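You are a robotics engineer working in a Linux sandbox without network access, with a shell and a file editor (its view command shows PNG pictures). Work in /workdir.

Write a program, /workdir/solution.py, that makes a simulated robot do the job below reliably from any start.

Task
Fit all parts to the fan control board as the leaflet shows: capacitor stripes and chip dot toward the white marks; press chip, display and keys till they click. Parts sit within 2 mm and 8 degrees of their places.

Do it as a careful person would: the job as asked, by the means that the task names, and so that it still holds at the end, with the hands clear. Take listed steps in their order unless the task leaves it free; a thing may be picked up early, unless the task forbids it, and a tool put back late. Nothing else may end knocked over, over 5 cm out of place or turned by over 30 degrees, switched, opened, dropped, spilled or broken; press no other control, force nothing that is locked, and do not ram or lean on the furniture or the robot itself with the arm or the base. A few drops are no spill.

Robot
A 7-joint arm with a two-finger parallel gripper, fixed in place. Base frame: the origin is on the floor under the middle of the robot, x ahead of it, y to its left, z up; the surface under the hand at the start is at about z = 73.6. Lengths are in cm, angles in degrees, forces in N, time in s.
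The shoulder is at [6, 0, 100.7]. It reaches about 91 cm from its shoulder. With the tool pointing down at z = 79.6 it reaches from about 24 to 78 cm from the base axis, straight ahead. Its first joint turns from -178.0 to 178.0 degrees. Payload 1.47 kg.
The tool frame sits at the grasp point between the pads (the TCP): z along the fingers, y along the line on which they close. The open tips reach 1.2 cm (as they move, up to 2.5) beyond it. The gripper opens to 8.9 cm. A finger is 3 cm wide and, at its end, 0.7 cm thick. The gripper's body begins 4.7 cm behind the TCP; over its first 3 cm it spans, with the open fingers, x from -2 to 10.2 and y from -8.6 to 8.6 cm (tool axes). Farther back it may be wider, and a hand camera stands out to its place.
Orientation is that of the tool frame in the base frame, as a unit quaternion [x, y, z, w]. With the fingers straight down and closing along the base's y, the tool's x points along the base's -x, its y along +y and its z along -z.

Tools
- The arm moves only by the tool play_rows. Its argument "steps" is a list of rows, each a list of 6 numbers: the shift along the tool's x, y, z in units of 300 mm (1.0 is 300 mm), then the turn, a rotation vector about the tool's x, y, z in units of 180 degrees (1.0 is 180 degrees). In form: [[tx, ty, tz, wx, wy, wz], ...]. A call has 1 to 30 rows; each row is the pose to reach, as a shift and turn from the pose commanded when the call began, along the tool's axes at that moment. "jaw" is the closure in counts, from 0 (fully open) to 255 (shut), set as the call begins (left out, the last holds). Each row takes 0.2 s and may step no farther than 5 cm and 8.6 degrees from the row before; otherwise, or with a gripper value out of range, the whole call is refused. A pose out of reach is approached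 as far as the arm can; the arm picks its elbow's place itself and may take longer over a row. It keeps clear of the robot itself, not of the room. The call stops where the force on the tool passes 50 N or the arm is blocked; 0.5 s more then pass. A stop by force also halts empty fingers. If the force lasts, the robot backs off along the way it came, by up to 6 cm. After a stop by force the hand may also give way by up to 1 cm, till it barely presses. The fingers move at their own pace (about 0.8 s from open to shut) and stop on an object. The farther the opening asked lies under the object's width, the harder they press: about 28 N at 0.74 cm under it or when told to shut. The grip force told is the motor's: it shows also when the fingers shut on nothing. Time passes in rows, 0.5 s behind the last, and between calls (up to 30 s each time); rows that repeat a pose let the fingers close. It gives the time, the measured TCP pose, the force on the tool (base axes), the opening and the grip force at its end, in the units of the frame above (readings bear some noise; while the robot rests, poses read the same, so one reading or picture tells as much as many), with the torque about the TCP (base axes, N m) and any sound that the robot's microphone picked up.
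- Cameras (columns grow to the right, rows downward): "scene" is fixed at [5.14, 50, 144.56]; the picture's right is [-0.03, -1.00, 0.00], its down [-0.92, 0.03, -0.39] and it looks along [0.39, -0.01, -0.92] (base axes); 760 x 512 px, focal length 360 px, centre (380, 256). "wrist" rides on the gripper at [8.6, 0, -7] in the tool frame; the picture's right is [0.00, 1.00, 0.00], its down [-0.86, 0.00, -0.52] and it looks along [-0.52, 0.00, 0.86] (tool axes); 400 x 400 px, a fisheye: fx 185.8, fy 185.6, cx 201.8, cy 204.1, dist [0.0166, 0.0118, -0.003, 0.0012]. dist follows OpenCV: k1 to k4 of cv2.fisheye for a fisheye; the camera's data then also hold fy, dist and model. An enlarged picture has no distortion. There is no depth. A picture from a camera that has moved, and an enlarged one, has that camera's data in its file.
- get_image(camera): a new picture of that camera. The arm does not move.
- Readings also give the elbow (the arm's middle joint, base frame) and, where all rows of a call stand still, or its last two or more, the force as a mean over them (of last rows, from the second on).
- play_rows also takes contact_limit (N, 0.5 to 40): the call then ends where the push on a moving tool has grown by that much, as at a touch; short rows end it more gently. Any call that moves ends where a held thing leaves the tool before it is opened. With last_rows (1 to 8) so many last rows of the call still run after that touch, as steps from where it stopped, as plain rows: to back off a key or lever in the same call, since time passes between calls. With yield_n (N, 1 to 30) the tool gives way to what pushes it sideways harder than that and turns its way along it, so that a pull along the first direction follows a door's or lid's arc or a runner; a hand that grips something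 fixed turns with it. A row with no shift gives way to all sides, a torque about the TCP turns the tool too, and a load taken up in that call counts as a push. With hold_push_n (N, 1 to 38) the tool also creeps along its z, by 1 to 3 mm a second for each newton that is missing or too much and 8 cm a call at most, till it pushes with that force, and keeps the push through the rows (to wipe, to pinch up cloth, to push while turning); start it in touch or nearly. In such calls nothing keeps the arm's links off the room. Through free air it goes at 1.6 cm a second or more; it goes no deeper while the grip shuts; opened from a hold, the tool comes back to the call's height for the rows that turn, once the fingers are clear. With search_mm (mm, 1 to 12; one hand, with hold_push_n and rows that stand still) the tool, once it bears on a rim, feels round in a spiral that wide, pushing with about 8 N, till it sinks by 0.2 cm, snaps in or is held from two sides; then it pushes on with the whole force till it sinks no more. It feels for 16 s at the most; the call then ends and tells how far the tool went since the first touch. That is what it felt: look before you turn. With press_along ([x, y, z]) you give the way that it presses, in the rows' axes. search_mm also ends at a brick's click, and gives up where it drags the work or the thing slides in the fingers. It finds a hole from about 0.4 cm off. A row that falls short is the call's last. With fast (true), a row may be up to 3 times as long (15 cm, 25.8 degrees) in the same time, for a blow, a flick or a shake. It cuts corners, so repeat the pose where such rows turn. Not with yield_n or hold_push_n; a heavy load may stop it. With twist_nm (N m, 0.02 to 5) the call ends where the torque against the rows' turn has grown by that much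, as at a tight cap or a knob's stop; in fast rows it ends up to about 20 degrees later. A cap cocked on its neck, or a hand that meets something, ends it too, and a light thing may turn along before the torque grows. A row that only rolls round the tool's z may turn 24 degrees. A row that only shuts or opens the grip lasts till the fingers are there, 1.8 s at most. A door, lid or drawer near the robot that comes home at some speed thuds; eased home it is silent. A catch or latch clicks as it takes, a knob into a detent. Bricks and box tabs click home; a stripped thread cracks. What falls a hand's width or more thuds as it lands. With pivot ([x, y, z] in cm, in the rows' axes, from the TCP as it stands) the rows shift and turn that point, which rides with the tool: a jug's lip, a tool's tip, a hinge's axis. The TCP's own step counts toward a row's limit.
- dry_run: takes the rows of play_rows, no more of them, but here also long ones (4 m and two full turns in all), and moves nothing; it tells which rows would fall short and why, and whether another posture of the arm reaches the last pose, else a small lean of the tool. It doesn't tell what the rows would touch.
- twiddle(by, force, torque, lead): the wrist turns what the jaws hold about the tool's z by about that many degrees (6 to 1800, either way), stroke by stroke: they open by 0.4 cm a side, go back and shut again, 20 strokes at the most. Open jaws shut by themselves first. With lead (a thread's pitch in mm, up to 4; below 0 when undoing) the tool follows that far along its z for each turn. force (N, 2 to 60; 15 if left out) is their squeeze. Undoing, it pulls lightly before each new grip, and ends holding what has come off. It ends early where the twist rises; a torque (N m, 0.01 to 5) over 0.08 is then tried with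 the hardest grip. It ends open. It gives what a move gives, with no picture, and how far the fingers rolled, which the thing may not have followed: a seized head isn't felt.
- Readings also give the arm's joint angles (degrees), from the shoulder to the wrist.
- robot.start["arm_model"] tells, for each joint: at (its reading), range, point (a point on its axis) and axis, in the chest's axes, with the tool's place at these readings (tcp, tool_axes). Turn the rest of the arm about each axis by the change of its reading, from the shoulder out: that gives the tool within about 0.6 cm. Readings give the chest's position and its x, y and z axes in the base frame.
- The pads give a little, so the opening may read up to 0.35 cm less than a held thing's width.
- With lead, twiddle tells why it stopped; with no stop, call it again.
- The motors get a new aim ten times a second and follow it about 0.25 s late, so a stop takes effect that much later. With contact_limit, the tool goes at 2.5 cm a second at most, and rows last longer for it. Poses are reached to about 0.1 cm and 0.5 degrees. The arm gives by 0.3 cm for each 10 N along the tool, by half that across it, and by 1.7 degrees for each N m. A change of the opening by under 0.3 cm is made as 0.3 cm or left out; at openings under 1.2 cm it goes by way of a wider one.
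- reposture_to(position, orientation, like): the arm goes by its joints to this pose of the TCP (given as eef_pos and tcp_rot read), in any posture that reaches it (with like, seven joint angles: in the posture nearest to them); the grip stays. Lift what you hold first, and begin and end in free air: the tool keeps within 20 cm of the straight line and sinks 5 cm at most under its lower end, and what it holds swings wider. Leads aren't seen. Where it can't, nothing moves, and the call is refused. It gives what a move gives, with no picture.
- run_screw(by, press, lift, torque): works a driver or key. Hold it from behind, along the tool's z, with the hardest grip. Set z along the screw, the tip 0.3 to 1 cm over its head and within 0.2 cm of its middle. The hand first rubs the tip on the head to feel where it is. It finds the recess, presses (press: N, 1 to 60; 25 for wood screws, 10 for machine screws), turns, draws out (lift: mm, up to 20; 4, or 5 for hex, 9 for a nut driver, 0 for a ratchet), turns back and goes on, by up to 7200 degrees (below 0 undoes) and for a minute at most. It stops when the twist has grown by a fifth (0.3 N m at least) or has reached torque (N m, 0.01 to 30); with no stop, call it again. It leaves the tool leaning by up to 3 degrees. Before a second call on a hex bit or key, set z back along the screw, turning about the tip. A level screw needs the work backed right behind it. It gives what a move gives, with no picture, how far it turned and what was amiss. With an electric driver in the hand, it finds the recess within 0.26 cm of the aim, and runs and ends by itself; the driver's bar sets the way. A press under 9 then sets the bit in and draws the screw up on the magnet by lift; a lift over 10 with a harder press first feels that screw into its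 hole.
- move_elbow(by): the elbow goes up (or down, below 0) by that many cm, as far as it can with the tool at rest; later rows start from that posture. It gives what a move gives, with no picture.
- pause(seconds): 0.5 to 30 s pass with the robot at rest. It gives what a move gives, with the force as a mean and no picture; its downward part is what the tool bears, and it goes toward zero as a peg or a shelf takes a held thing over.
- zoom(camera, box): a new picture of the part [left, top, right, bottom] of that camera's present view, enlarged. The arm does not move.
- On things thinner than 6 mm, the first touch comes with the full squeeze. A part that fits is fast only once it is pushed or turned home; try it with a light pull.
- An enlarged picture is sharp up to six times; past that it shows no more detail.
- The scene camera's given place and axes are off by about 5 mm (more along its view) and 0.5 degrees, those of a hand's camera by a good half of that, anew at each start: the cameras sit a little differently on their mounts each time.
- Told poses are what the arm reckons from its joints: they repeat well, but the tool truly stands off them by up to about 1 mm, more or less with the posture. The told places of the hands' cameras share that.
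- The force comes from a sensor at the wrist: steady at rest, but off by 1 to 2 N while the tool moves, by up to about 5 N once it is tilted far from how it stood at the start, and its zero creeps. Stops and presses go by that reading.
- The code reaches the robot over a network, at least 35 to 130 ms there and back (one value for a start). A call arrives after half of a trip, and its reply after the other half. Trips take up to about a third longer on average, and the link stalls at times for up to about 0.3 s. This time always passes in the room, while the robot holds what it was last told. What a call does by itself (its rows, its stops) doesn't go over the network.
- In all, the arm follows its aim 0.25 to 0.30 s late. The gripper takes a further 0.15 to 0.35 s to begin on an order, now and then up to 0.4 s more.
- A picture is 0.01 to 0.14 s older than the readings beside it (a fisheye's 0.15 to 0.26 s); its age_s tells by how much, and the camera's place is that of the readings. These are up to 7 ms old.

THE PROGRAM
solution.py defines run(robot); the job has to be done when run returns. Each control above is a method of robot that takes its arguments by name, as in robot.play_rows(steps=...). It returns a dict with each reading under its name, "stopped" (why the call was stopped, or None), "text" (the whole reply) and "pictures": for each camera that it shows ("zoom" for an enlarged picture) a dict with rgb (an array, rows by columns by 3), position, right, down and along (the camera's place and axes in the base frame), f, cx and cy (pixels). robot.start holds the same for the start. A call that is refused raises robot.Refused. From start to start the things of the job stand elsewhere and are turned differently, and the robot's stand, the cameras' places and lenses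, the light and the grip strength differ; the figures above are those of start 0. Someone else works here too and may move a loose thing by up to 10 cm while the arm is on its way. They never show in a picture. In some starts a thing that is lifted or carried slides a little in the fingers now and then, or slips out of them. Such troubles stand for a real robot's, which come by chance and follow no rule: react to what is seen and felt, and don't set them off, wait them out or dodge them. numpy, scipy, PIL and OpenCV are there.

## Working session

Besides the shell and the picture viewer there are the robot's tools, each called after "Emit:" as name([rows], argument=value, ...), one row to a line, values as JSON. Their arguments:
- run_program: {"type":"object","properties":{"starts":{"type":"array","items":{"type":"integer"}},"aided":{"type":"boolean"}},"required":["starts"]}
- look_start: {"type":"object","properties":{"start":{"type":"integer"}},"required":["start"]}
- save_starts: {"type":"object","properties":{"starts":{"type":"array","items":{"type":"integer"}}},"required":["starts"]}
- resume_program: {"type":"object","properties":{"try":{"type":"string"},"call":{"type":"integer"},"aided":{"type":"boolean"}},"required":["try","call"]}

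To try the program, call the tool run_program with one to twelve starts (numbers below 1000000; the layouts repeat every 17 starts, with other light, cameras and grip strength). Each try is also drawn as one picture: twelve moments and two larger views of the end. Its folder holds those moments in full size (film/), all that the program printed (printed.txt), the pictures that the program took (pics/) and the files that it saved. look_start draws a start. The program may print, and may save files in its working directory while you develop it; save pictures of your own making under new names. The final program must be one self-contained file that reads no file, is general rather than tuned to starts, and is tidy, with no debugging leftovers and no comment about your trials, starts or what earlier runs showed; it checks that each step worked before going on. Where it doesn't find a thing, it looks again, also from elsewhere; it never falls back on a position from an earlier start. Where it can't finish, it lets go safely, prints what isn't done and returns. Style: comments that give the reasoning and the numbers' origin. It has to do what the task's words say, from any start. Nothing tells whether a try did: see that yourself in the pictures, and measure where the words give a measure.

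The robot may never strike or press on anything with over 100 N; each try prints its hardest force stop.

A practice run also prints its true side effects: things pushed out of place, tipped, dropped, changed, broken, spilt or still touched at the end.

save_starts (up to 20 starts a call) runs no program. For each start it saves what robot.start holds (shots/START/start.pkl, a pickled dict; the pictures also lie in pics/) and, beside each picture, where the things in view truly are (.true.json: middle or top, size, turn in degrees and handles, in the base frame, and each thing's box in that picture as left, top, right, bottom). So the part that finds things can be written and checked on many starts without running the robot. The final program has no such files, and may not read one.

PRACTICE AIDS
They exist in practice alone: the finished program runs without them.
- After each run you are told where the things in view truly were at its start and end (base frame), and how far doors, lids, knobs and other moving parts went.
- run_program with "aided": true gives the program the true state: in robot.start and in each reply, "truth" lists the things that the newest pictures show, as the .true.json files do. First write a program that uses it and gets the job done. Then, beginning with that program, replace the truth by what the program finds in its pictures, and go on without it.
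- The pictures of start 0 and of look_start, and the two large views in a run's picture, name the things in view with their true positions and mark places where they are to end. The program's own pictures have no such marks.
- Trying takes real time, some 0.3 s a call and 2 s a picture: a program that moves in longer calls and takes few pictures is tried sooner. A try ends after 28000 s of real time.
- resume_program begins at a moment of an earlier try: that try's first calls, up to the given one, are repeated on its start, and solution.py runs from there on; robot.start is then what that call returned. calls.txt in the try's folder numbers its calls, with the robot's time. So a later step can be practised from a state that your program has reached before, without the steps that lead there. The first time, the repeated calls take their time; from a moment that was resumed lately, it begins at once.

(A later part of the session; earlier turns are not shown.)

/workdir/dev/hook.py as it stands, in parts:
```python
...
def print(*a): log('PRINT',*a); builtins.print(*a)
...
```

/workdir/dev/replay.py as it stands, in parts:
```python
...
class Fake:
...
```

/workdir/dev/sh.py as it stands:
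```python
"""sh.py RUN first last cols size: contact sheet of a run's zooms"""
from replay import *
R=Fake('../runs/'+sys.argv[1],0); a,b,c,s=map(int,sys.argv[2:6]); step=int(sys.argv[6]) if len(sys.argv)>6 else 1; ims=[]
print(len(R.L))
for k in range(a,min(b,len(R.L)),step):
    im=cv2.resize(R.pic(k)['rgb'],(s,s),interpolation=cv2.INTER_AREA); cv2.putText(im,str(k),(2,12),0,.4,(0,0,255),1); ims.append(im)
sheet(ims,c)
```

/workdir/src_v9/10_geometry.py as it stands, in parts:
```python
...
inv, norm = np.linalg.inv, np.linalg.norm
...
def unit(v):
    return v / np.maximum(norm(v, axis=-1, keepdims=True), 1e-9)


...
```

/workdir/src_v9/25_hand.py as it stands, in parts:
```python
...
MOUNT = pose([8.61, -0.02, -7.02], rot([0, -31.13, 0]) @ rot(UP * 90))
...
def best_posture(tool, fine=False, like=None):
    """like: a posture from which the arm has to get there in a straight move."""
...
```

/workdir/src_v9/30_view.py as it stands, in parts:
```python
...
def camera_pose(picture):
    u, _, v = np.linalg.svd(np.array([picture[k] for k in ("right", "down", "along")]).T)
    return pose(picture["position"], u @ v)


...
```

```bash
cd /workdir && cat src/50_arm.py src/25_hand.py; grep -n "def tow" -A32 runs/034_start11/solution.py
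```

```text
# ---------------------------------------------------------------------------
# Moving
# ---------------------------------------------------------------------------

GIVE = np.array([0.015, 0.015, 0.04])  # cm for each newton: the arm's, and downward the pads' too


class Trouble(Exception):
    """A step did not work; whoever catches this looks again and tries anew."""
    weight = 1  # toward giving a part up


class NoWay(Trouble):
    """The arm cannot get to a pose."""


class Cornered(Trouble):
    """The fingers cannot get around a part."""


class Setback(Trouble):
    """A trouble that is not worth more than two further tries."""
    weight = 3


FAULTS = (Trouble, ValueError)  # the latter comes from a fit that has nothing to go on


def leaning(azimuth, lean=0.0, twist=0.0):
    """Tool axes that point down and outward by the lean; untwisted, the camera is outermost."""
    return turns(2, azimuth) @ turns(1, -lean) @ turns(2, twist) @ turns(0, 180)


def azimuth_of(point):
    return heading(point - SHOULDER)


class Arm:
    """The robot's controls and its newest readings."""

    def __init__(self, robot):
        self.robot = robot
        self.load = np.zeros((0, 3))  # points over the held part, in the tool frame
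        self.clicked = False
        self.note(robot.start)
        self.zero = self.force  # the force read while nothing was touched
        self.given = 0 * UP     # how far a push has given way to the side

    def note(self, reply):
        """Keep a reply's readings; tells whether its call ran to the end."""
        self.tool = pose(reply["eef_pos"], Rotation.from_quat(reply["tcp_rot"]).as_matrix())
        self.joints, self.width = np.array(reply["joint angles"]), reply["width"]
        self.grip_force = reply["grip_force"]
        self.force = np.array(reply.get("mean force", reply["wrist_force"]))
        self.stopped = reply.get("stopped")
        self.clicked |= "snap" in str(reply.get("heard"))
        self.settled = False
        return not self.stopped

    def settle(self):
        """A picture lags the readings by 0.2 s, and the arm still creeps 0.1 cm after a move."""
        if not self.settled:
            self.note(self.robot.pause(seconds=0.7))
            self.settled = True

    @property
    def tip(self):
        return apply(self.tool, UP * tip_reach(self.width))

    def shift(self, way=0 * UP, turn=0 * UP, pace=2.5, rest=2, width=None, **options):
        """A straight move in base axes, at pace cm a row; rest rows let the arm settle."""
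        count = min(int(max(norm(way) / pace, norm(turn) / 5)) + 1, 30 - rest)
        shares = np.arange(1, count + 1) / count
        if "contact_limit" not in options:
            shares = np.sin(shares * np.pi / 2)
        if width is not None:
            options["jaw"] = int(np.clip(round(255 * (1 - width / FULL_WIDTH)), 0, 255))
        row = np.r_[way @ self.tool[:3, :3] / 30, turn @ self.tool[:3, :3] / 180]
        steps = np.outer(np.r_[shares, np.ones(rest)], row).tolist()
        return self.note(self.robot.play_rows(steps=steps, **options))

    def move(self, goal, **options):
        return self.shift(goal[:3, 3] - self.tool[:3, 3], rotvec(goal @ inv(self.tool)), **options)

    def set_width(self, width):
        self.shift(width=width, rest=1)

    def touch(self, way, force=3.0):
        """Creep along the way; tells whether something was met. A stop acts 0.25 s late, which
        at 0.5 cm/s adds 4 N."""
        return not self.shift(way, pace=0.1, contact_limit=force)

    @property
    def bearing(self):
        return (self.force - self.zero)[2]

    def push(self, force, done):
        """Bears down in steps, up to a force. Left alone the arm would also push sideways, with
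        some 40 % of that, which shifts the board; so it gives way to the side."""
        for _ in range(10):
            if self.bearing > force or done():
                break
            way = GIVE * [*(self.force - self.zero)[:2], -min(9, force + 3 - self.bearing)]
            self.given = self.given + way * [1, 1, 0]
            self.shift(way, pace=0.2)

    def ease(self, lift=0.0):
        """Takes the push off by the way it came, and rises."""
        self.shift(UP * (GIVE[2] * self.bearing + lift) - self.given)
        self.given = 0 * UP

    def gap(self, bodies, joints):
        tool = forward(joints)[0]
        load = bodies.distance(apply(tool, self.load)).min() if len(self.load) else np.inf
        return min(body_gap(bodies, tool, self.width, joints),
                   finger_gap(bodies, tool, self.width), load)

    def route(self, goal, bodies, refused):
        """Postures to pass through so that turning the joints evenly keeps clear of the bodies.

        refused: pairs of postures between which the robot found no way.
        """
        first, (last, strain) = self.joints, best_posture(goal, fine=True)
        if np.isinf(strain):
            raise NoWay("the arm does not reach there")
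        # On the way the hand may come a little closer to things than it is at either end.
        closest = min(self.gap(bodies, first), self.gap(bodies, last), 3.0)
        needed = closest - 0.3 * abs(closest) - 0.1
        stops = [first, last]
        for tool, joints in ((self.tool, first), (goal, last)):
            inward = -ring(azimuth_of(tool[:3, 3]))
            for way, like in product((6 * UP, 12 * UP + 6 * inward), (joints, None)):
                posture, strain = best_posture(pose(way) @ tool, like=like)
                stops += [posture] * bool(np.isfinite(strain))
            # Drawn in, 30 cm over the table, the hand is free to turn; but only away from the wall.
            stops += [np.array([joints[0], -20, 0, 120, 0, 80, q[6]]) for q in (first, last)]
            stops += [np.array([azimuth, -20, 0, 110, *joints[4:]]) for azimuth in (joints[0], 30)]
        queue, reached = [(0.0, [0])], set()
        while queue:
            cost, path = heappop(queue)
            if path[-1] in reached:
                continue
            if len(path) > 1:
                a, b = stops[path[-2]], stops[path[-1]]
                between = np.linspace(a, b, int(np.abs(b - a).max() / 2.5) + 3)[1:]
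                if (any(np.abs(leg - [a, b]).max() < 3 for leg in refused)
                        or any(self.gap(bodies, q) < needed for q in between)):
                    continue
            if path[-1] == 1:
                return [stops[k] for k in path[1:]]
            reached.add(path[-1])
            for k, stop in enumerate(stops):
                heappush(queue, (cost + 100 + norm(stop - stops[path[-1]]), path + [k]))
        raise NoWay("no free way leads there")

    def turn_joints(self, joints):
        """Tells whether the arm took the posture; it may reach the same pose in another one.

        Wide swings are halved. The robot goes straight by its joints only if the tool keeps
        near the straight line (20 cm, and 5 cm under it), and refuses to swing a load far.
        """
        goal = forward(joints)[0]
        ends = np.array([self.tool[:3, 3], goal[:3, 3]])
        way = np.array([forward(q)[0][:3, 3] for q in np.linspace(self.joints, joints, 9)])
        if (norm(way - np.linspace(*ends, 9), axis=1).max() < 17
                and way[:, 2].min() > ends[:, 2].min() - 4):
            try:
                if self.note(self.robot.reposture_to(
                        position=goal[:3, 3].tolist(), like=joints.tolist(),
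                        orientation=Rotation.from_matrix(goal[:3, :3]).as_quat().tolist())):
                    return np.abs(joints - self.joints).max() < 30
                kind = Trouble if "left the tool" in self.stopped else Setback
                raise kind(f"stopped on the way ({self.stopped})")
            except self.robot.Refused:
                if np.abs(joints - self.joints).max() < 20:
                    raise
        return self.turn_joints((self.joints + joints) / 2) and self.turn_joints(joints)

    def travel(self, goal, bodies):
        """Follows a route, and plans a new one wherever the robot departs from it."""
        refused = []
        while len(refused) < 5:
            with suppress(self.robot.Refused):
                for joints in self.route(goal, bodies, refused):
                    if not self.turn_joints(joints):
                        break
                if norm((goal - self.tool)[:3, 3]) < 1 and norm(rotvec(goal @ inv(self.tool))) < 5:
                    return
            refused.append(np.array([self.joints, joints]))
        raise NoWay("the robot finds no way there")


# ---------------------------------------------------------------------------
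# The robot's own body
# ---------------------------------------------------------------------------

# From the robot's arm model, with all joints at zero.
SHOULDER = np.array([6.0, 0.0, 100.7])
UPPER_ARM, FOREARM, WRIST = np.array([[5.25, 0, 29.3], [-7.75, 0, 34.25], [-7.6, 0, 24.65]])
LOWEST, HIGHEST = np.array([[-175, -116, -175, -3, -175, -95, -175],
                            [175, 118, 175, 181, 175, 178, 175]])
# The robot's column, and the scene camera's mast behind it, which the elbow cannot pass.
MAST = np.array([-9.0, 19.0])
STAND = pose(), [drum(14, 55, 109, None, *SHOULDER[:2]), drum(8, 55, 150, None, *MAST)]
# The wrist camera in the tool frame, as its pictures tell it.
MOUNT = pose([8.61, -0.02, -7.02], rot([0, -31.13, 0]) @ rot(UP * 90))
FULL_WIDTH = 8.87
FINGER_WIDTH, FINGER_END = 3.0, 0.7
PAD_SETBACK = 0.1  # the rubber ends this far short of the tip


def tip_reach(width):
    """How far the tips stand past the TCP; measured by touching the table."""
    return np.interp(width, [0, 1.2, 2.4, 3.4, 4.4, FULL_WIDTH], [2.44, 2.52, 2.54, 2.5, 2.41, 1.2])


def hand_solids(width):
    """Finger ends, the rest of the gripper and the camera; measured in side views."""
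    tip = tip_reach(width)
    knuckle = np.interp(width, [0, 3, FULL_WIDTH], [5.8, 6.4, 8.6]) - width / 2

    def both(thickness, low, high, length=FINGER_WIDTH):
        return [box(length, thickness, low, high, y=s * (width + thickness) / 2) for s in (-1, 1)]

    ends = both(FINGER_END, tip - 1.7, tip) + both(1.15, tip - 3.6, tip - 1.7)
    gripper = (both(2.4, tip - 5.2, tip - 3.6) + both(3.6, tip - 7, tip - 5.2)
               + both(knuckle, -9, tip - 7, 3.6)
               + [box(4, 9.6, -8, -4.7), box(7.4, 9.6, -15, -8), box(3, 3.3, -12.7, -8.7, x=-4)])
    camera = [box(2.6, 2.6, -9.4, -6.4, x=9.1), box(6, 1.6, -14, -8.6, x=6.5)]
    return ends, gripper, camera


@lru_cache(maxsize=None)
def hand_points(width):
    """Points over the finger ends and over all else, finely enough to catch a part's corner."""
    ends, gripper, camera = hand_solids(width)
    return (np.vstack([surface(s, p) for s, p in zip(ends, (0.35, 0.35, 0.6, 0.6))]),
            np.vstack([surface(s, 1.5) for s in gripper + camera]))


def forward(joints):
    """The tool's pose, and centres and radii of balls that enclose the arm's links."""
    q = joints
    upper = turns(2, q[0]) @ turns(1, q[1]) @ turns(2, q[2])
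    fore = upper @ turns(1, q[3])
    last = fore @ turns(2, q[4]) @ turns(1, q[5])
    elbow = SHOULDER + upper @ UPPER_ARM
    wrist = elbow + fore @ FOREARM
    tool = pose(wrist + last @ WRIST, last @ turns(2, q[6] + 180))
    balls = np.vstack([elbow, wrist - np.outer([0, 7, 14, 21, 28], fore[:, 2]),
                       apply(tool, np.outer([-17, -21, -25], UP))])
    return tool, balls, np.array([7, 6.5, 5.5, 5.5, 5.5, 5.5, 5.5, 4.8, 4.8])


def postures(tool, rolls):
    """The arm's postures for a tool pose, two for each angle of the last joint, and their strain.

    The last joint's angle places the wrist, its distance from the shoulder gives the
    elbow's angle, and the other joints follow in closed form.
    """
    def pitch(v):
        return np.degrees(np.arctan2(v[..., 0], v[..., 2]))

    q7 = np.repeat(rolls, 2)
    last = tool[:3, :3] @ turns(2, -q7 - 180)
    back = (SHOULDER - tool[:3, 3]) @ last + WRIST
    a, b = norm(UPPER_ARM), norm(FOREARM)
    bend = np.degrees(np.arccos(np.clip(((back ** 2).sum(1) - a * a - b * b) / (2 * a * b), -1, 1)))
    q4 = bend + pitch(UPPER_ARM) - pitch(FOREARM)
    plain = -FOREARM - UPPER_ARM @ turns(1, q4)
    sine = -back[:, 1] / plain[:, 0]
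    q5 = np.degrees(np.arcsin(np.clip(sine, -1, 1)))
    q5[1::2] = 180 - q5[1::2]
    plain[:, 0] *= np.cos(np.radians(q5))
    q6 = pitch(plain) - pitch(back)
    upper = last @ turns(1, -q6) @ turns(2, -q5) @ turns(1, -q4)
    sign = -np.sign(upper[:, 2, 0])
    q = wrap(np.c_[heading(upper[:, :, 2].T * sign), sign * angle_between(upper[:, :, 2], UP),
                   heading([-upper[:, 2, 0] * sign, upper[:, 2, 1] * sign]), q4, q5, q6, q7])
    room = np.minimum(q - LOWEST, HIGHEST - q).min(1)
    spare = norm((SHOULDER + upper @ UPPER_ARM)[:, :2] - MAST, axis=1) - 13
    # Least strain: the elbow straight above and off the mast, the wrist not flipped, no joint
    # near its stop.
    strain = (2 * np.abs(upper[:, 2, 1]) + np.abs(q[:, 2]) / 200 + (q[:, 4] / 170) ** 4
              + np.exp(-room / 8) + np.exp(-bend / 12) + 0.5 * np.exp(-spare))
    able = (np.abs(sine) < 1) & (bend > 12) & (room > 3) & (spare > 0) & (upper[:, 2, 2] > -0.2)
    return q, np.where(able & (np.abs(upper[:, 2, 1]) < 0.6), strain, np.inf)


def best_posture(tool, fine=False, like=None):
    """like: a posture from which the arm has to get there in a straight move."""
    q, strain = postures(tool, np.arange(-171.0, 172, 2))
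    if like is not None:
        strain[np.abs(q - like).max(1) > 35] = np.inf
    if fine:
        q, strain = postures(tool, q[strain.argmin(), 6] + np.linspace(-2, 2, 81))
    return q[strain.argmin()], strain.min()


def body_gap(bodies, tool, width, joints):
    """The least distance of the gripper (less its finger ends), camera and arm from the bodies."""
    _, balls, radii = forward(joints)
    return min(bodies.distance(apply(tool, hand_points(round(width, 1))[1])).min(),
               (bodies.distance(balls, 10.0) - radii).min() + 0.5)


def finger_gap(bodies, tool, width):
    return bodies.distance(apply(tool, hand_points(round(width, 1))[0])).min()
2245:    def towing(self):
2246-        """How far the pad has to be drawn in for an upright hand to get at the part."""
2247-        tip = np.r_[self.thing.centre[:2], self.floor + tip_reach(0) + HOVER]
2248-        for way in np.outer(np.arange(0, -9, -1), self.pad[:3, 1]):
2249-            if best_posture(pose(tip + way, leaning(azimuth_of(tip + way))))[1] < 0.5:
2250-                break
2251-        return way
2252-
2253-    def lever(self):
2254-        """For a part that sticks in the foam: a grip with the tips on the foam, and the angle by
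2255-        which the hand has room to tip it over.
2256-
2257-        Tipped along the slits and toward the middle of the pad, it moves the pad least.
2258-        """
2259-        shape, X, pad = self.thing.shape, self.thing.pose, self.pad
2260-        best = (np.inf, None, 0)
2261-        for yaw, lean, twist, side in product(range(0, 360, 15 if shape.round else 90),
2262-                                              (0, 5, 10, 20), (0, 180), (-1, 1)):
2263-            axes = leaning(heading((pad if shape.round else X)[:3, 0]) + yaw, lean)
2264-            width = np.ptp(apply(X, shape.shell(0.25)) @ axes[:, 1])
2265-            # A leaning finger bites deepest next to its lower corner.
2266-            tool = (pose([*self.thing.centre[:2], self.floor + 0.5 * axes[2, 0]], axes)
2267-                    @ pose([min(lean, 1), 0, -tip_reach(width)]) @ spin(twist))
2268-            way = side * tool[:3, 1]
2269-            cost = lean / 4 + 3 * abs(way @ pad[:3, 1]) + 0.1 * way @ (X - pad)[:3, 3]
2270-            for angle in np.array([1, 0, 0.5]) * side * LEVER_TURN:
2271-                if cost < best[0]:
2272-                    cost += self.effort(raised(tipped(tool, width, angle), 0.3), width)
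2273-            best = min(best, (cost, Grip(cost, inv(X) @ tool, width), side * LEVER_TURN),
2274-                       key=lambda entry: entry[0])
2275-        if np.isinf(best[0]):
2276-            raise Trouble("it sticks in the foam, and there is no room to lever it out")
2277-        return best[1:]
--
2425:    def tow(self, pad, way):
2426-        """Slides a pad over the table along with the hand."""
2427-        self.arm.shift(way, pace=0.4, contact_limit=15)
2428-        self.world.shift_pad(pad, way)
2429-        self.towed = self.towed + way
2430-
2431-    def unstick(self, thing, place):
2432-        """Levers the held part out of the foam. That takes a deep, upright grip, for which a
2433-        far pad is drawn nearer by the part, and afterwards slid back by the finger tips."""
2434-        planner = Planner(self.world, thing, place)
2435-        way = planner.towing()
2436-        self.tow(planner.pad, way)
2437-        self.let_go()
2438-        thing.pose = pose(way) @ thing.pose
2439-        grip, turn = Planner(self.world, thing, place, self.picks).lever()
2440-        self.grasp(thing, grip, squeeze=grip.width)
2441-        self.pry(turn)
2442-        self.tow(planner.pad, -self.towed)
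2443-        self.arm.ease()
2444-        if not self.draw_out():
2445-            self.let_go()
2446-            raise Trouble("it sticks in the foam")
2447-
2448-    def lift(self, forced=False):
2449-        arm = self.arm
2450-        arm.shift(UP, pace=0.3, rest=0)
2451-        arm.shift(UP * (self.picks[-1][2, 3] + HOVER - arm.tool[2, 3]))
2452-        self.look_at_load(forced)
2453-
2454-    def note_load(self, X):
2455-        self.grip = self.grip._replace(tool=inv(X) @ self.arm.tool)
2456-        self.arm.load = apply(inv(self.grip.tool), self.shape.shell(0.6))
2457-
```

```bash
cd /workdir && for r in 026_start11 027_start11 028_start11 029_start45; do echo "#### $r"; grep -n -A16 -E "def (pry|lever|unstick)" runs/$r/solution.py | cut -c1-150 | head -44; done; for r in 026_start11 027_start11 027_start28 028_start11 028_start45 028_start79 029_start45; do echo "== $r"; (cat runs/$r/log.txt 2>/dev/null || cat runs/$r/printed.txt) | sed '/Traceback/,$d' | grep -v -E " id |camera|board|touch" | cut -c1-140 | tail -9; done
```

```text
#### 026_start11
2182:    def lever(self):
2183-        """For a part that sticks in the foam: a grip, the angle by which the hand has room to tip
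2184-        it over, and a spot to park it.
2185-
2186-        Best it is tipped along the slits, and toward the middle of the pad, which then stays down.
2187-        """
2188-        X, pad = self.thing.pose, self.pad
2189-        ways, best = [], (7.0, 0, Grip(np.inf, None, None))
2190-        for grip, side in product(self.pinches(), (-1, 1)):
2191-            way = side * (X @ grip.tool)[:3, 1]
2192-            cost = grip.cost + 4 * abs(way @ pad[:3, ACROSS]) + 0.1 * way @ (X - pad)[:3, 3]
2193-            if self.thing.shape.round or np.abs(grip.tool[:3, 1]).max() > 0.99:
2194-                ways.append((cost, side, grip))
2195-        for cost, side, grip in sorted(ways, key=lambda entry: entry[0]):
2196-            for angle in np.array([1, 0, 0.5]) * side * LEVER_TURN:
2197-                if cost < best[0]:
2198-                    cost += effort(raised(tipped(X @ grip.tool, grip.width, angle), 0.15), grip.width, self.bodies)
--
2342:    def pry(self, turn):
2343-        """Tips the held part over, bearing on the pad with 10 N. Held flat, it has to follow."""
2344-        arm = self.arm
2345-        arm.set_width(0)
2346-        for angle in [0, 0] + [turn / 11] * 11:
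2347-            arm.move(pose(GIVE * (arm.force - arm.zero - 10 * UP)) @ tipped(arm.tool, arm.width, angle))
2348-        arm.ease()
2349-        if not self.draw_out():
2350-            raise Trouble("it sticks in the foam")
2351-
2352-    def lift(self, forced=False):
2353-        arm = self.arm
2354-        arm.shift(UP, pace=0.3, rest=0)
2355-        arm.shift(UP * (self.picks[-1][2, 3] + HOVER - arm.tool[2, 3]))
2356-        self.look_at_load(forced)
2357-
2358-    def note_load(self, X):
#### 027_start11
2184:    def lever(self):
2185-        """For a part that sticks in the foam: a grip with the tips on the foam, the pose to set
2186-        it down in, and the angle by which the hand has room to tip it over.
2187-
2188-        Tipped along the slits and toward the middle of the pad, it moves the pad least.
2189-        """
2190-        shape, X, pad = self.thing.shape, self.thing.pose, self.pad
2191-        best = (np.inf, Grip(np.inf, None, None), 0)
2192-        for yaw, lean, twist, side in product(range(0, 360, 15 if shape.round else 90),
2193-                                              range(0, 41, 10), (0, 180), (-1, 1)):
2194-            axes = leaning(heading((pad if shape.round else X)[:3, 0]) + yaw, lean)
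2195-            width = np.ptp(apply(X, shape.shell(0.25)) @ axes[:, 1])
2196-            # A leaning finger bites deepest next to its lower corner.
2197-            tool = (pose([*self.thing.centre[:2], self.floor + 0.5 * axes[2, 0]], axes)
2198-                    @ pose([min(lean, 1), 0, -tip_reach(width)]) @ spin(twist))
2199-            way = side * tool[:3, 1]
2200-            cost = lean / 20 + 3 * abs(way @ pad[:3, 1]) + 0.1 * way @ (X - pad)[:3, 3]
--
2351:    def pry(self, turn):
2352-        """Tips the held part over, bearing on the pad with 10 N. Held flat, it has to follow."""
2353-        arm = self.arm
2354-        for angle in [0] + [turn / 11] * 11:
2355-            if arm.width > self.grip.width - 0.25:
2356-                arm.move(pose(GIVE * (arm.force - arm.zero - 10 * UP)) @ tipped(arm.tool, arm.width, angle))
2357-        arm.ease()
2358-        if not self.draw_out():
2359-            raise Trouble("it sticks in the foam")
2360-
2361-    def lift(self, forced=False):
2362-        arm = self.arm
2363-        arm.shift(UP, pace=0.3, rest=0)
2364-        arm.shift(UP * (self.picks[-1][2, 3] + HOVER - arm.tool[2, 3]))
2365-        self.look_at_load(forced)
2366-
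2367-    def note_load(self, X):
#### 028_start11
2184:    def lever(self):
2185-        """For a part that sticks in the foam: a grip with the tips on the foam, the pose to set
2186-        it down in, and the angle by which the hand has room to tip it over.
2187-
2188-        Tipped along the slits and toward the middle of the pad, it moves the pad least.
2189-        """
2190-        shape, X, pad = self.thing.shape, self.thing.pose, self.pad
2191-        best = (np.inf, Grip(np.inf, None, None), 0)
2192-        for yaw, lean, twist, side in product(range(0, 360, 15 if shape.round else 90),
2193-                                              range(0, 46, 5), (0, 180), (-1, 1)):
2194-            axes = leaning(heading((pad if shape.round else X)[:3, 0]) + yaw, lean)
2195-            width = np.ptp(apply(X, shape.shell(0.25)) @ axes[:, 1])
2196-            # A leaning finger bites deepest next to its lower corner.
2197-            tool = (pose([*self.thing.centre[:2], self.floor + (1.5 - OFF) * axes[2, 0]], axes)
2198-                    @ pose([min(lean, OFF), 0, -tip_reach(width)]) @ spin(twist))
2199-            way = side * tool[:3, 1]
2200-            cost = lean / 20 + 30 * norm(way @ pad[:3, :2] - WAY)
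--
2351:    def pry(self, turn):
2352-        """Tips the held part over, bearing on the pad with 10 N. Held flat, it has to follow."""
2353-        arm = self.arm
2354-        for angle in [0] + [turn / 11] * 11:
2355-            if arm.width > self.grip.width - 0.25:
2356-                arm.move(pose(GIVE * (arm.force - arm.zero - 10 * UP)) @ tipped(arm.tool, arm.width, angle))
2357-        arm.ease()
2358-        if not self.draw_out():
2359-            raise Trouble("it sticks in the foam")
2360-
2361-    def lift(self, forced=False):
2362-        arm = self.arm
2363-        arm.shift(UP, pace=0.3, rest=0)
2364-        arm.shift(UP * (self.picks[-1][2, 3] + HOVER - arm.tool[2, 3]))
2365-        self.look_at_load(forced)
2366-
2367-    def note_load(self, X):
--
2797:def pry(self,turn):
2798-    arm=self.arm; side=-np.sign(arm.tool[2,0]); c=np.array([side*1.5,0,tip_reach(arm.width)])
2799-    for angle in [0]+[side*3]*10:
2800-        arm.move(pose(GIVE * (arm.force - arm.zero - 5 * UP)) @ arm.tool@pose(c,turns(1,-angle))@pose(-c))
2801-    arm.ease()
2802-    if not self.draw_out(): raise Trouble('sticks')
2803-if _N==79: Handler.pry=pry
#### 029_start45
2184:    def lever(self):
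2185-        """For a part that sticks in the foam: a grip with the tips on the foam, the pose to set
2186-        it down in, and the angle by which the hand has room to tip it over.
2187-
2188-        Tipped along the slits and toward the middle of the pad, it moves the pad least.
2189-        """
2190-        shape, X, pad = self.thing.shape, self.thing.pose, self.pad
2191-        best = (np.inf, Grip(np.inf, None, None), 0)
2192-        for yaw, lean, twist, side in product(range(0, 360, 15 if shape.round else 90),
2193-                                              range(0, 41, 10), (0, 180), (-1, 1)):
2194-            axes = leaning(heading((pad if shape.round else X)[:3, 0]) + yaw, lean)
2195-            width = np.ptp(apply(X, shape.shell(0.25)) @ axes[:, 1])
2196-            # A leaning finger bites deepest next to its lower corner.
2197-            tool = (pose([*self.thing.centre[:2], self.floor + 0.5 * axes[2, 0]], axes)
2198-                    @ pose([min(lean, 1), 0, -tip_reach(width)]) @ spin(twist))
2199-            way = side * tool[:3, 1]
2200-            cost = lean / 20 + 3 * abs(way @ pad[:3, 1]) + 0.1 * way @ (X - pad)[:3, 3]
--
2351:    def pry(self, turn):
2352-        """Tips the held part over, bearing on the pad with 10 N. Held flat, it has to follow."""
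2353-        arm = self.arm
2354-        for angle in [0] + [turn / 11] * 11:
2355-            if arm.width > self.grip.width - 0.25:
2356-                arm.move(pose(GIVE * (arm.force - arm.zero - 10 * UP)) @ tipped(arm.tool, arm.width, angle))
2357-        arm.ease()
2358-        if not self.draw_out():
2359-            raise Trouble("it sticks in the foam")
2360-
2361-    def lift(self, forced=False):
2362-        arm = self.arm
2363-        arm.shift(UP, pace=0.3, rest=0)
2364-        arm.shift(UP * (self.picks[-1][2, 3] + HOVER - arm.tool[2, 3]))
2365-        self.look_at_load(forced)
2366-
2367-    def note_load(self, X):
== 026_start11
[127 172s/323 v37]    pry [-1. -1.  8.] [-33.  -3.  -1.] 21.5 1.72 T[ 0.17  0.11 -0.08] tilt 0/8 y
[131 177s/352 v38]    pry [-1. -2. 10.] [-26.  -4.  -6.] 22.8 0.0 T[ 0.79  1.75 -0.46] tilt 0/16 y
[132 178s/359 v38]     play_rows heard None stopped stopped in row 1: the held thing left the tool; the commanded pose is now the measured o
[135 180s/372 v39]    pry [-1. -1.  5.] [-21.  -3.  -1.] 22.8 0.0 T[0.79 1.93 0.03] tilt 0/21 y
[139 184s/391 v40]    pry [-1. -1.  8.] [-30.  -5.  -5.] 22.0 0.0 T[ 0.82  1.93 -0.01] tilt 0/29 y
[143 188s/409 v41]    pry [-0. -0.  9.] [-29. -10.  -6.] 22.7 0.0 T[ 0.75  1.93 -0.08] tilt 0/37 y
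[146 191s/421 v42]    pry [-1.  0.  8.] [-32.  -8.  -4.] 22.5 0.0 T[ 0.77  1.97 -0.1 ] tilt 0/41 y
[151 199s/437 v42]   draw True 0.59
[154 203s/441 v42] PRINT buzzer: it slipped out of the fingers
== 027_start11
[134 183s/343 v37]   lever 1.85 -44 [1. 0. 0.]
[134 183s/343 v37]   plan r81 t0 -> t0 [20.2  45.39 74.62] c1.9 w1.7 lean30/30 tip[-0.8  0.3  0.8] y[-0.37 -0.93  0.  ]
[138 191s/349 v38]   confirm [-0.01  0.01  0.  ] rate 0.57 T[-0.03 -0.06 -0.04] tilt 0/0 yaw -17
[145 201s/386 v39]    pry [-0. -1.  5.] [-18.   7.   1.] 28.1 1.67 T[-0.12 -0.06 -0.03] tilt 0/0 yaw -10
[150 206s/443 v40]    pry [-1. -1.  9.] [-37.  -6.  -4.] 27.3 1.72 T[ 0.06  0.02 -0.23] tilt 5/12 yaw -10
[153 210s/474 v40]     play_rows heard None stopped stopped in row 1: the held thing left the tool; the commanded pose is now the measured o
[155 211s/480 v41]    pry [-0.  0.  1.] [-20.   2.  -0.] 20.9 0.0 T[ 0.64  1.72 -0.09] tilt 0/23 yaw -7
[160 218s/495 v41]   draw True 0.11
[163 223s/499 v41] PRINT buzzer: it slipped out of the fingers
== 027_start28
[137 179s/344 v38]   draw False -0.06
[137 179s/344 v38]   lever 1.89 44 [1. 0. 0.]
[137 179s/344 v38]   plan r81 t0 -> t0 [21.43 44.29 74.55] c1.9 w1.7 lean30/30 tip[0.6 0.7 0.8] y[ 0.77 -0.64 -0.  ]
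[141 184s/348 v39]   confirm [0.08 0.04 0.  ] rate 0.66 T[-0.03 -0.05  0.03] tilt 0/0 yaw -123
[150 196s/396 v40]    pry [-0. -1.  8.] [-24.  -4.  -2.] 28.1 1.71 T[ 0.21  0.07 -0.02] tilt 4/8 yaw -118
[155 201s/441 v41]    pry [-0. -2.  8.] [-29.   6.   2.] 21.3 0.0 T[ 0.72  1.59 -0.35] tilt 0/20 yaw -119
[156 202s/445 v41]     play_rows heard None stopped stopped in row 1: the held thing left the tool; the commanded pose is now the measured o
[160 207s/454 v41]   draw True 0.13
[163 211s/458 v41] PRINT buzzer: it slipped out of the fingers
== 028_start11
[86 112s/153 v30]   plan r79 t0 -> t0 [20.2  45.39 74.59] c25.8 w1.7 lean25/25 tip[-0.1  1.   0.6] y[-1.   -0.09  0.  ]
[90 119s/160 v31]   confirm [0.05 0.01 0.  ] rate 0.57 T[-0.09  0.02 -0.05] tilt 0/0 yaw -124
[97 129s/196 v32]    pry [-0. -1.  5.] [-7. -8. -4.] 27.4 1.67 T[-0.09 -0.11 -0.03] tilt 0/0 yaw -121
[101 133s/240 v33]    pry [-0. -1.  7.] [-21.  22.  -2.] 27.9 1.72 T[-0.13  0.26 -0.1 ] tilt 1/8 yaw -120
[105 137s/277 v34]    pry [-0.  0.  8.] [-8. 17. -3.] 28.2 1.8 T[-0.18  0.42 -0.34] tilt 0/16 yaw -118
[107 140s/305 v34]     play_rows heard None stopped stopped in row 3: the held thing left the tool; the commanded pose is now the measured o
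[109 142s/308 v35]    pry [0. 0. 1.] [-18.  12.  -1.] 21.0 0.0 T[ 0.83  1.49 -0.43] tilt 0/25 yaw -120
[114 149s/316 v35]   draw True 0.59
[117 153s/320 v35] PRINT buzzer: it slipped out of the fingers
== 028_start45
[86 102s/138 v30]   lever 25.99 -44 [-0.97 -0.26 -0.  ]
[86 102s/138 v30]   plan r79 t0 -> t0 [20.31 45.93 73.86] c26.0 w1.7 lean40/40 tip[0.4 0.8 1. ] y[ 0.91 -0.42 -0.  ]
[90 107s/143 v31]   confirm [-0.05  0.03  0.  ] rate 0.69 T[ 0.06 -0.06  0.03] tilt 0/0 yaw -124
[97 116s/179 v32]    pry [-0. -0.  4.] [  7. -14.  -2.] 27.9 1.68 T[ 0.03 -0.13  0.01] tilt 0/0 yaw -125
[101 120s/222 v33]    pry [-0. -1.  7.] [-1. 18.  4.] 27.6 1.68 T[ 0.1   0.07 -0.12] tilt 3/7 yaw -125
[105 124s/263 v34]    pry [-1. -1.  9.] [ 3. -9. -3.] 27.4 1.64 T[ 0.23  0.38 -0.31] tilt 1/16 yaw -126
[106 125s/271 v34]     play_rows heard None stopped stopped in row 3: the held thing left the tool; the commanded pose is now the measured o
[111 132s/280 v34]   draw True -0.59
[114 136s/284 v34] PRINT buzzer: it slipped out of the fingers
== 028_start79
[97 128s/183 v32]    pry [-0. -0.  3.] [-8.  4. -3.] 27.8 1.68 T[-0.11  0.    0.01] tilt 0/0 yaw -117
[101 132s/225 v33]    pry [-0. -0.  5.] [-10.   4.  -8.] 28.1 1.68 T[-0.11 -0.06 -0.09] tilt 0/6 yaw -115
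[105 136s/260 v34]    pry [-0. -0.  6.] [-14.  -3.  -6.] 27.8 1.68 T[-0.22 -0.02 -0.22] tilt 0/12 yaw -115
[109 140s/299 v35]    pry [-0. -0.  5.] [-8.  2. -6.] 28.2 1.68 T[-0.25 -0.1  -0.31] tilt 0/18 yaw -115
[113 144s/335 v36]    pry [-0. -0.  6.] [ -1.   5. -12.] 28.4 1.68 T[-0.29 -0.12 -0.4 ] tilt 0/24 yaw -113
[117 148s/373 v37]    pry [-1. -0.  5.] [-13.  -2.  -8.] 28.3 1.68 T[-0.28 -0.14 -0.47] tilt 0/30 yaw -112
[121 154s/409 v37]     play_rows heard None stopped stopped in row 5: the held thing left the tool; the commanded pose is now the measured o
[123 158s/413 v37]   draw False 0.1
[123 158s/413 v37] PRINT buzzer: sticks
== 029_start45
[1458 1988s/2817 v455] PRINT relay: stopped on the way (the force on the tool passed its limit at 67 N (the readings are from after the stop
[1460 1990s/2820 v455] POSTURE [-14.13 -44.75  -0.72 149.25  -0.92  42.51   0.7 ] [-47.3, -2.7, -8.9, 140.7, 66.0, 24.5, -70.8]
[1460 1990s/2820 v455]     reposture_to heard None stopped the force on the tool passed its limit at 62 N (the readings are from after the s
[1460 1990s/2820 v455] PRINT relay: stopped on the way (the force on the tool passed its limit at 62 N (the readings are from after the stop
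[1462 1992s/2823 v455] POSTURE [-14.13 -44.75  -0.72 149.25  -0.92  42.51   0.7 ] [-47.3, -3.6, -9.4, 140.8, 63.1, 26.3, -66.1]
[1462 1992s/2823 v455]     reposture_to heard None stopped the force on the tool passed its limit at 63 N (the readings are from after the s
[1462 1992s/2823 v455] PRINT relay: stopped on the way (the force on the tool passed its limit at 63 N (the readings are from after the stop
[1463 1994s/2825 v455] PRINT Not fitted: relay, relay, purple capacitor, purple capacitor, brown capacitor, brown capacitor, choke, yellow c
[1463 1994s/2825 v455] end
```

```bash
cd /workdir && ls runs | head -12; python3 - <<'E'
import glob,os,cv2,numpy as np
for r in sorted(glob.glob('runs/00[1-7]_*')):
    print(r,len(glob.glob(r+'/pics/*_zoom.png')), len(glob.glob(r+'/*.png')))
fs=sorted(glob.glob('runs/007_start9/pics/*_zoom.png'),key=lambda f:int(os.path.basename(f).split('_')[0]))
fs=sorted(glob.glob('runs/00[123]_start*/pics/*_zoom.png'))
sc=[]
for f in fs:
    im=cv2.imread(f); hsv=cv2.cvtColor(im,cv2.COLOR_BGR2HSV); sc.append(((hsv[...,1]<30)&(hsv[...,2]>150)).mean())
o=np.argsort(sc)[::-1][:20]
ims=[]
for k in sorted(o):
    im=cv2.resize(cv2.imread(fs[k]),(240,240),interpolation=cv2.INTER_AREA); cv2.putText(im,fs[k][5:].replace('/pics/',' ')[:-9],(3,16),0,.5,(255,0,0),1); ims.append(im)
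c=5
while len(ims)%c: ims.append(ims[0]*0)
cv2.imwrite('v/a.png',np.vstack([np.hstack(ims[i:i+c]) for i in range(0,len(ims),c)]))
E
```

```text
002_start0
003_start3
005_start14
005_start9
006_start9
007_start9
008_start9
009_start9
010_start9
011_start9
012_start0
012_start1
runs/002_start0 8 1
runs/003_start3 11 1
runs/005_start14 78 1
runs/005_start9 78 1
runs/006_start9 49 1
runs/007_start9 10 1
```

View /workdir/v/a.png

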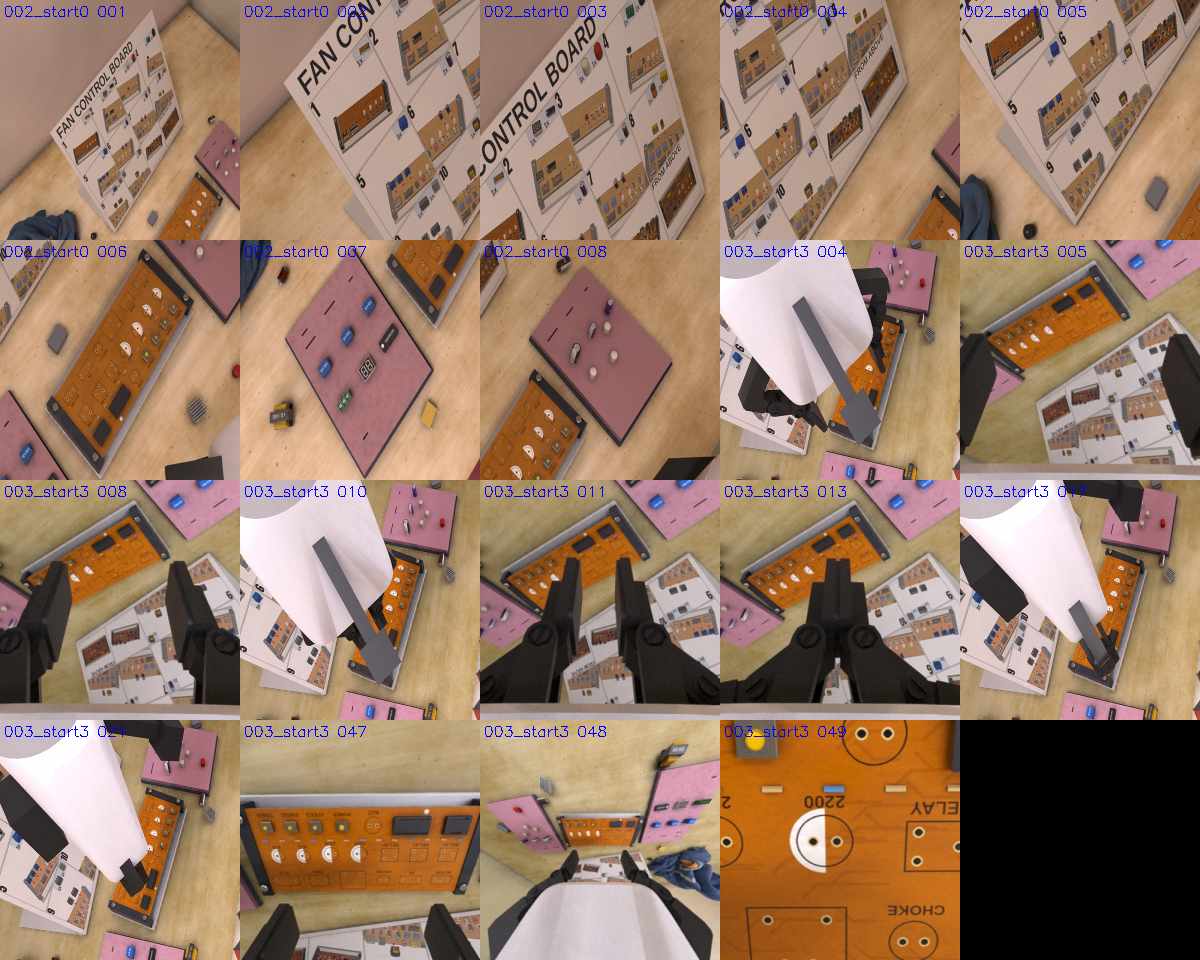

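```bash
cd /workdir && python3 - <<'E'
import glob,os,cv2,numpy as np
fs=sorted(glob.glob('runs/007_start9/pics/*_zoom.png'),key=lambda f:int(os.path.basename(f).split('_')[0]))[:6]
ims=[cv2.imread(f) for f in fs]
c=3
while len(ims)%c: ims.append(ims[0]*0)
cv2.imwrite('v/a.png',np.vstack([np.hstack(ims[i:i+c]) for i in range(0,len(ims),c)]))
E
```

```text
(no output)
```

View /workdir/v/a.png

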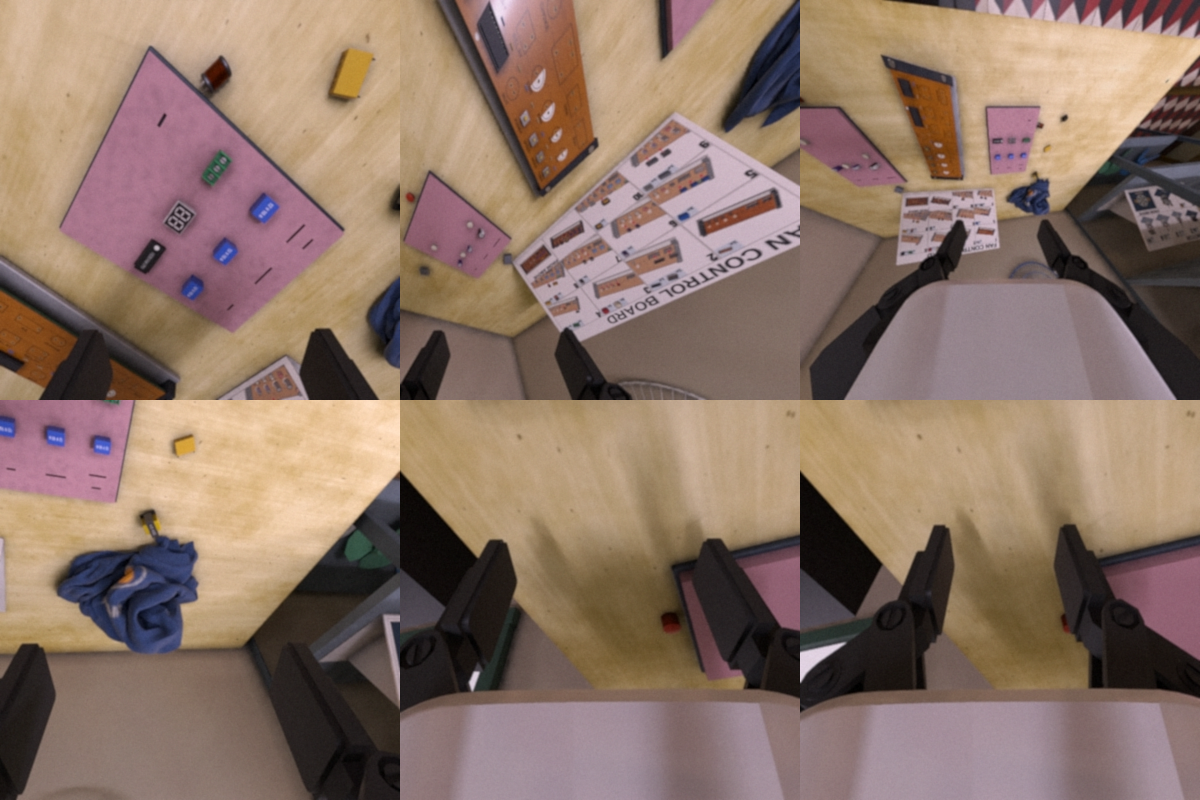

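```bash
cd /workdir && ls pics | head; python3 - <<'E'
import glob,os,cv2,numpy as np
fs=sorted(glob.glob('runs/00[5689]_start*/pics/*_zoom.png')+glob.glob('pics/*.png'))
sc=[]
for f in fs:
    im=cv2.imread(f); hsv=cv2.cvtColor(im,cv2.COLOR_BGR2HSV); sc.append(((hsv[...,1]<40)&(hsv[...,2]>120)).mean())
o=np.argsort(sc)[::-1][:6]
print([(fs[k],round(sc[k],2)) for k in o])
ims=[cv2.resize(cv2.imread(fs[k]),(400,400)) for k in sorted(o)]
c=3
cv2.imwrite('v/a.png',np.vstack([np.hstack(ims[i:i+c]) for i in range(0,len(ims),c)]))
E
```

```text
[('runs/005_start14/pics/124_zoom.png', np.float64(0.79)), ('runs/005_start14/pics/053_zoom.png', np.float64(0.76)), ('runs/005_start14/pics/141_zoom.png', np.float64(0.71)), ('runs/005_start14/pics/143_zoom.png', np.float64(0.71)), ('runs/005_start14/pics/145_zoom.png', np.float64(0.7)), ('runs/005_start14/pics/112_zoom.png', np.float64(0.62))]
```

View /workdir/v/a.png

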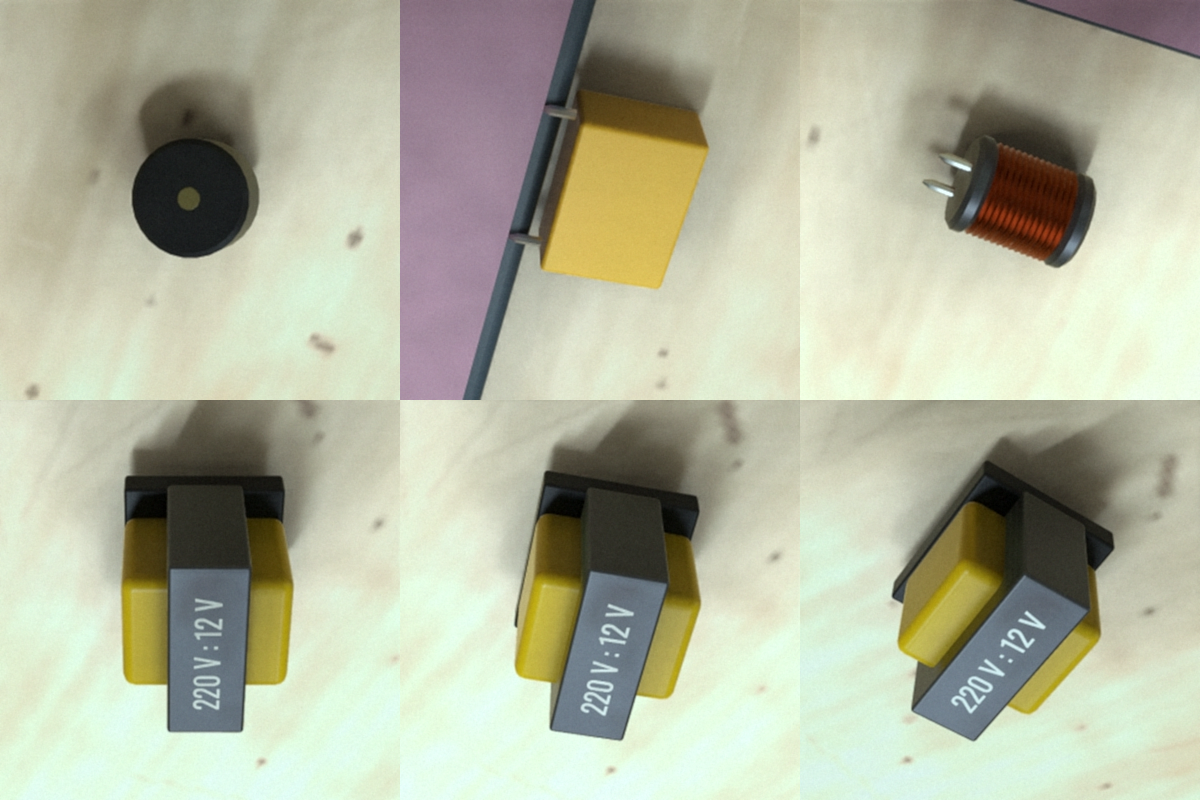

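```bash
cd /workdir/dev && cat > b1.py <<'E'
from replay import *
R=Fake('../runs/042_start135',0)
print(len(R.L))
for k,l in enumerate(R.L):
    if 170<k<330:
        T=camera_pose(l)@inv(MOUNT); q,s=best_posture(T,True)
        w=unit(np.array(l['along'])+np.array(l['right'])*(200-l['cx'])/l['f']+np.array(l['down'])*(200-l['cy'])/l['f'])
E
python3 b1.py; python3 sh.py 042_start135 170 330 16 100
```

```text
392
392
```

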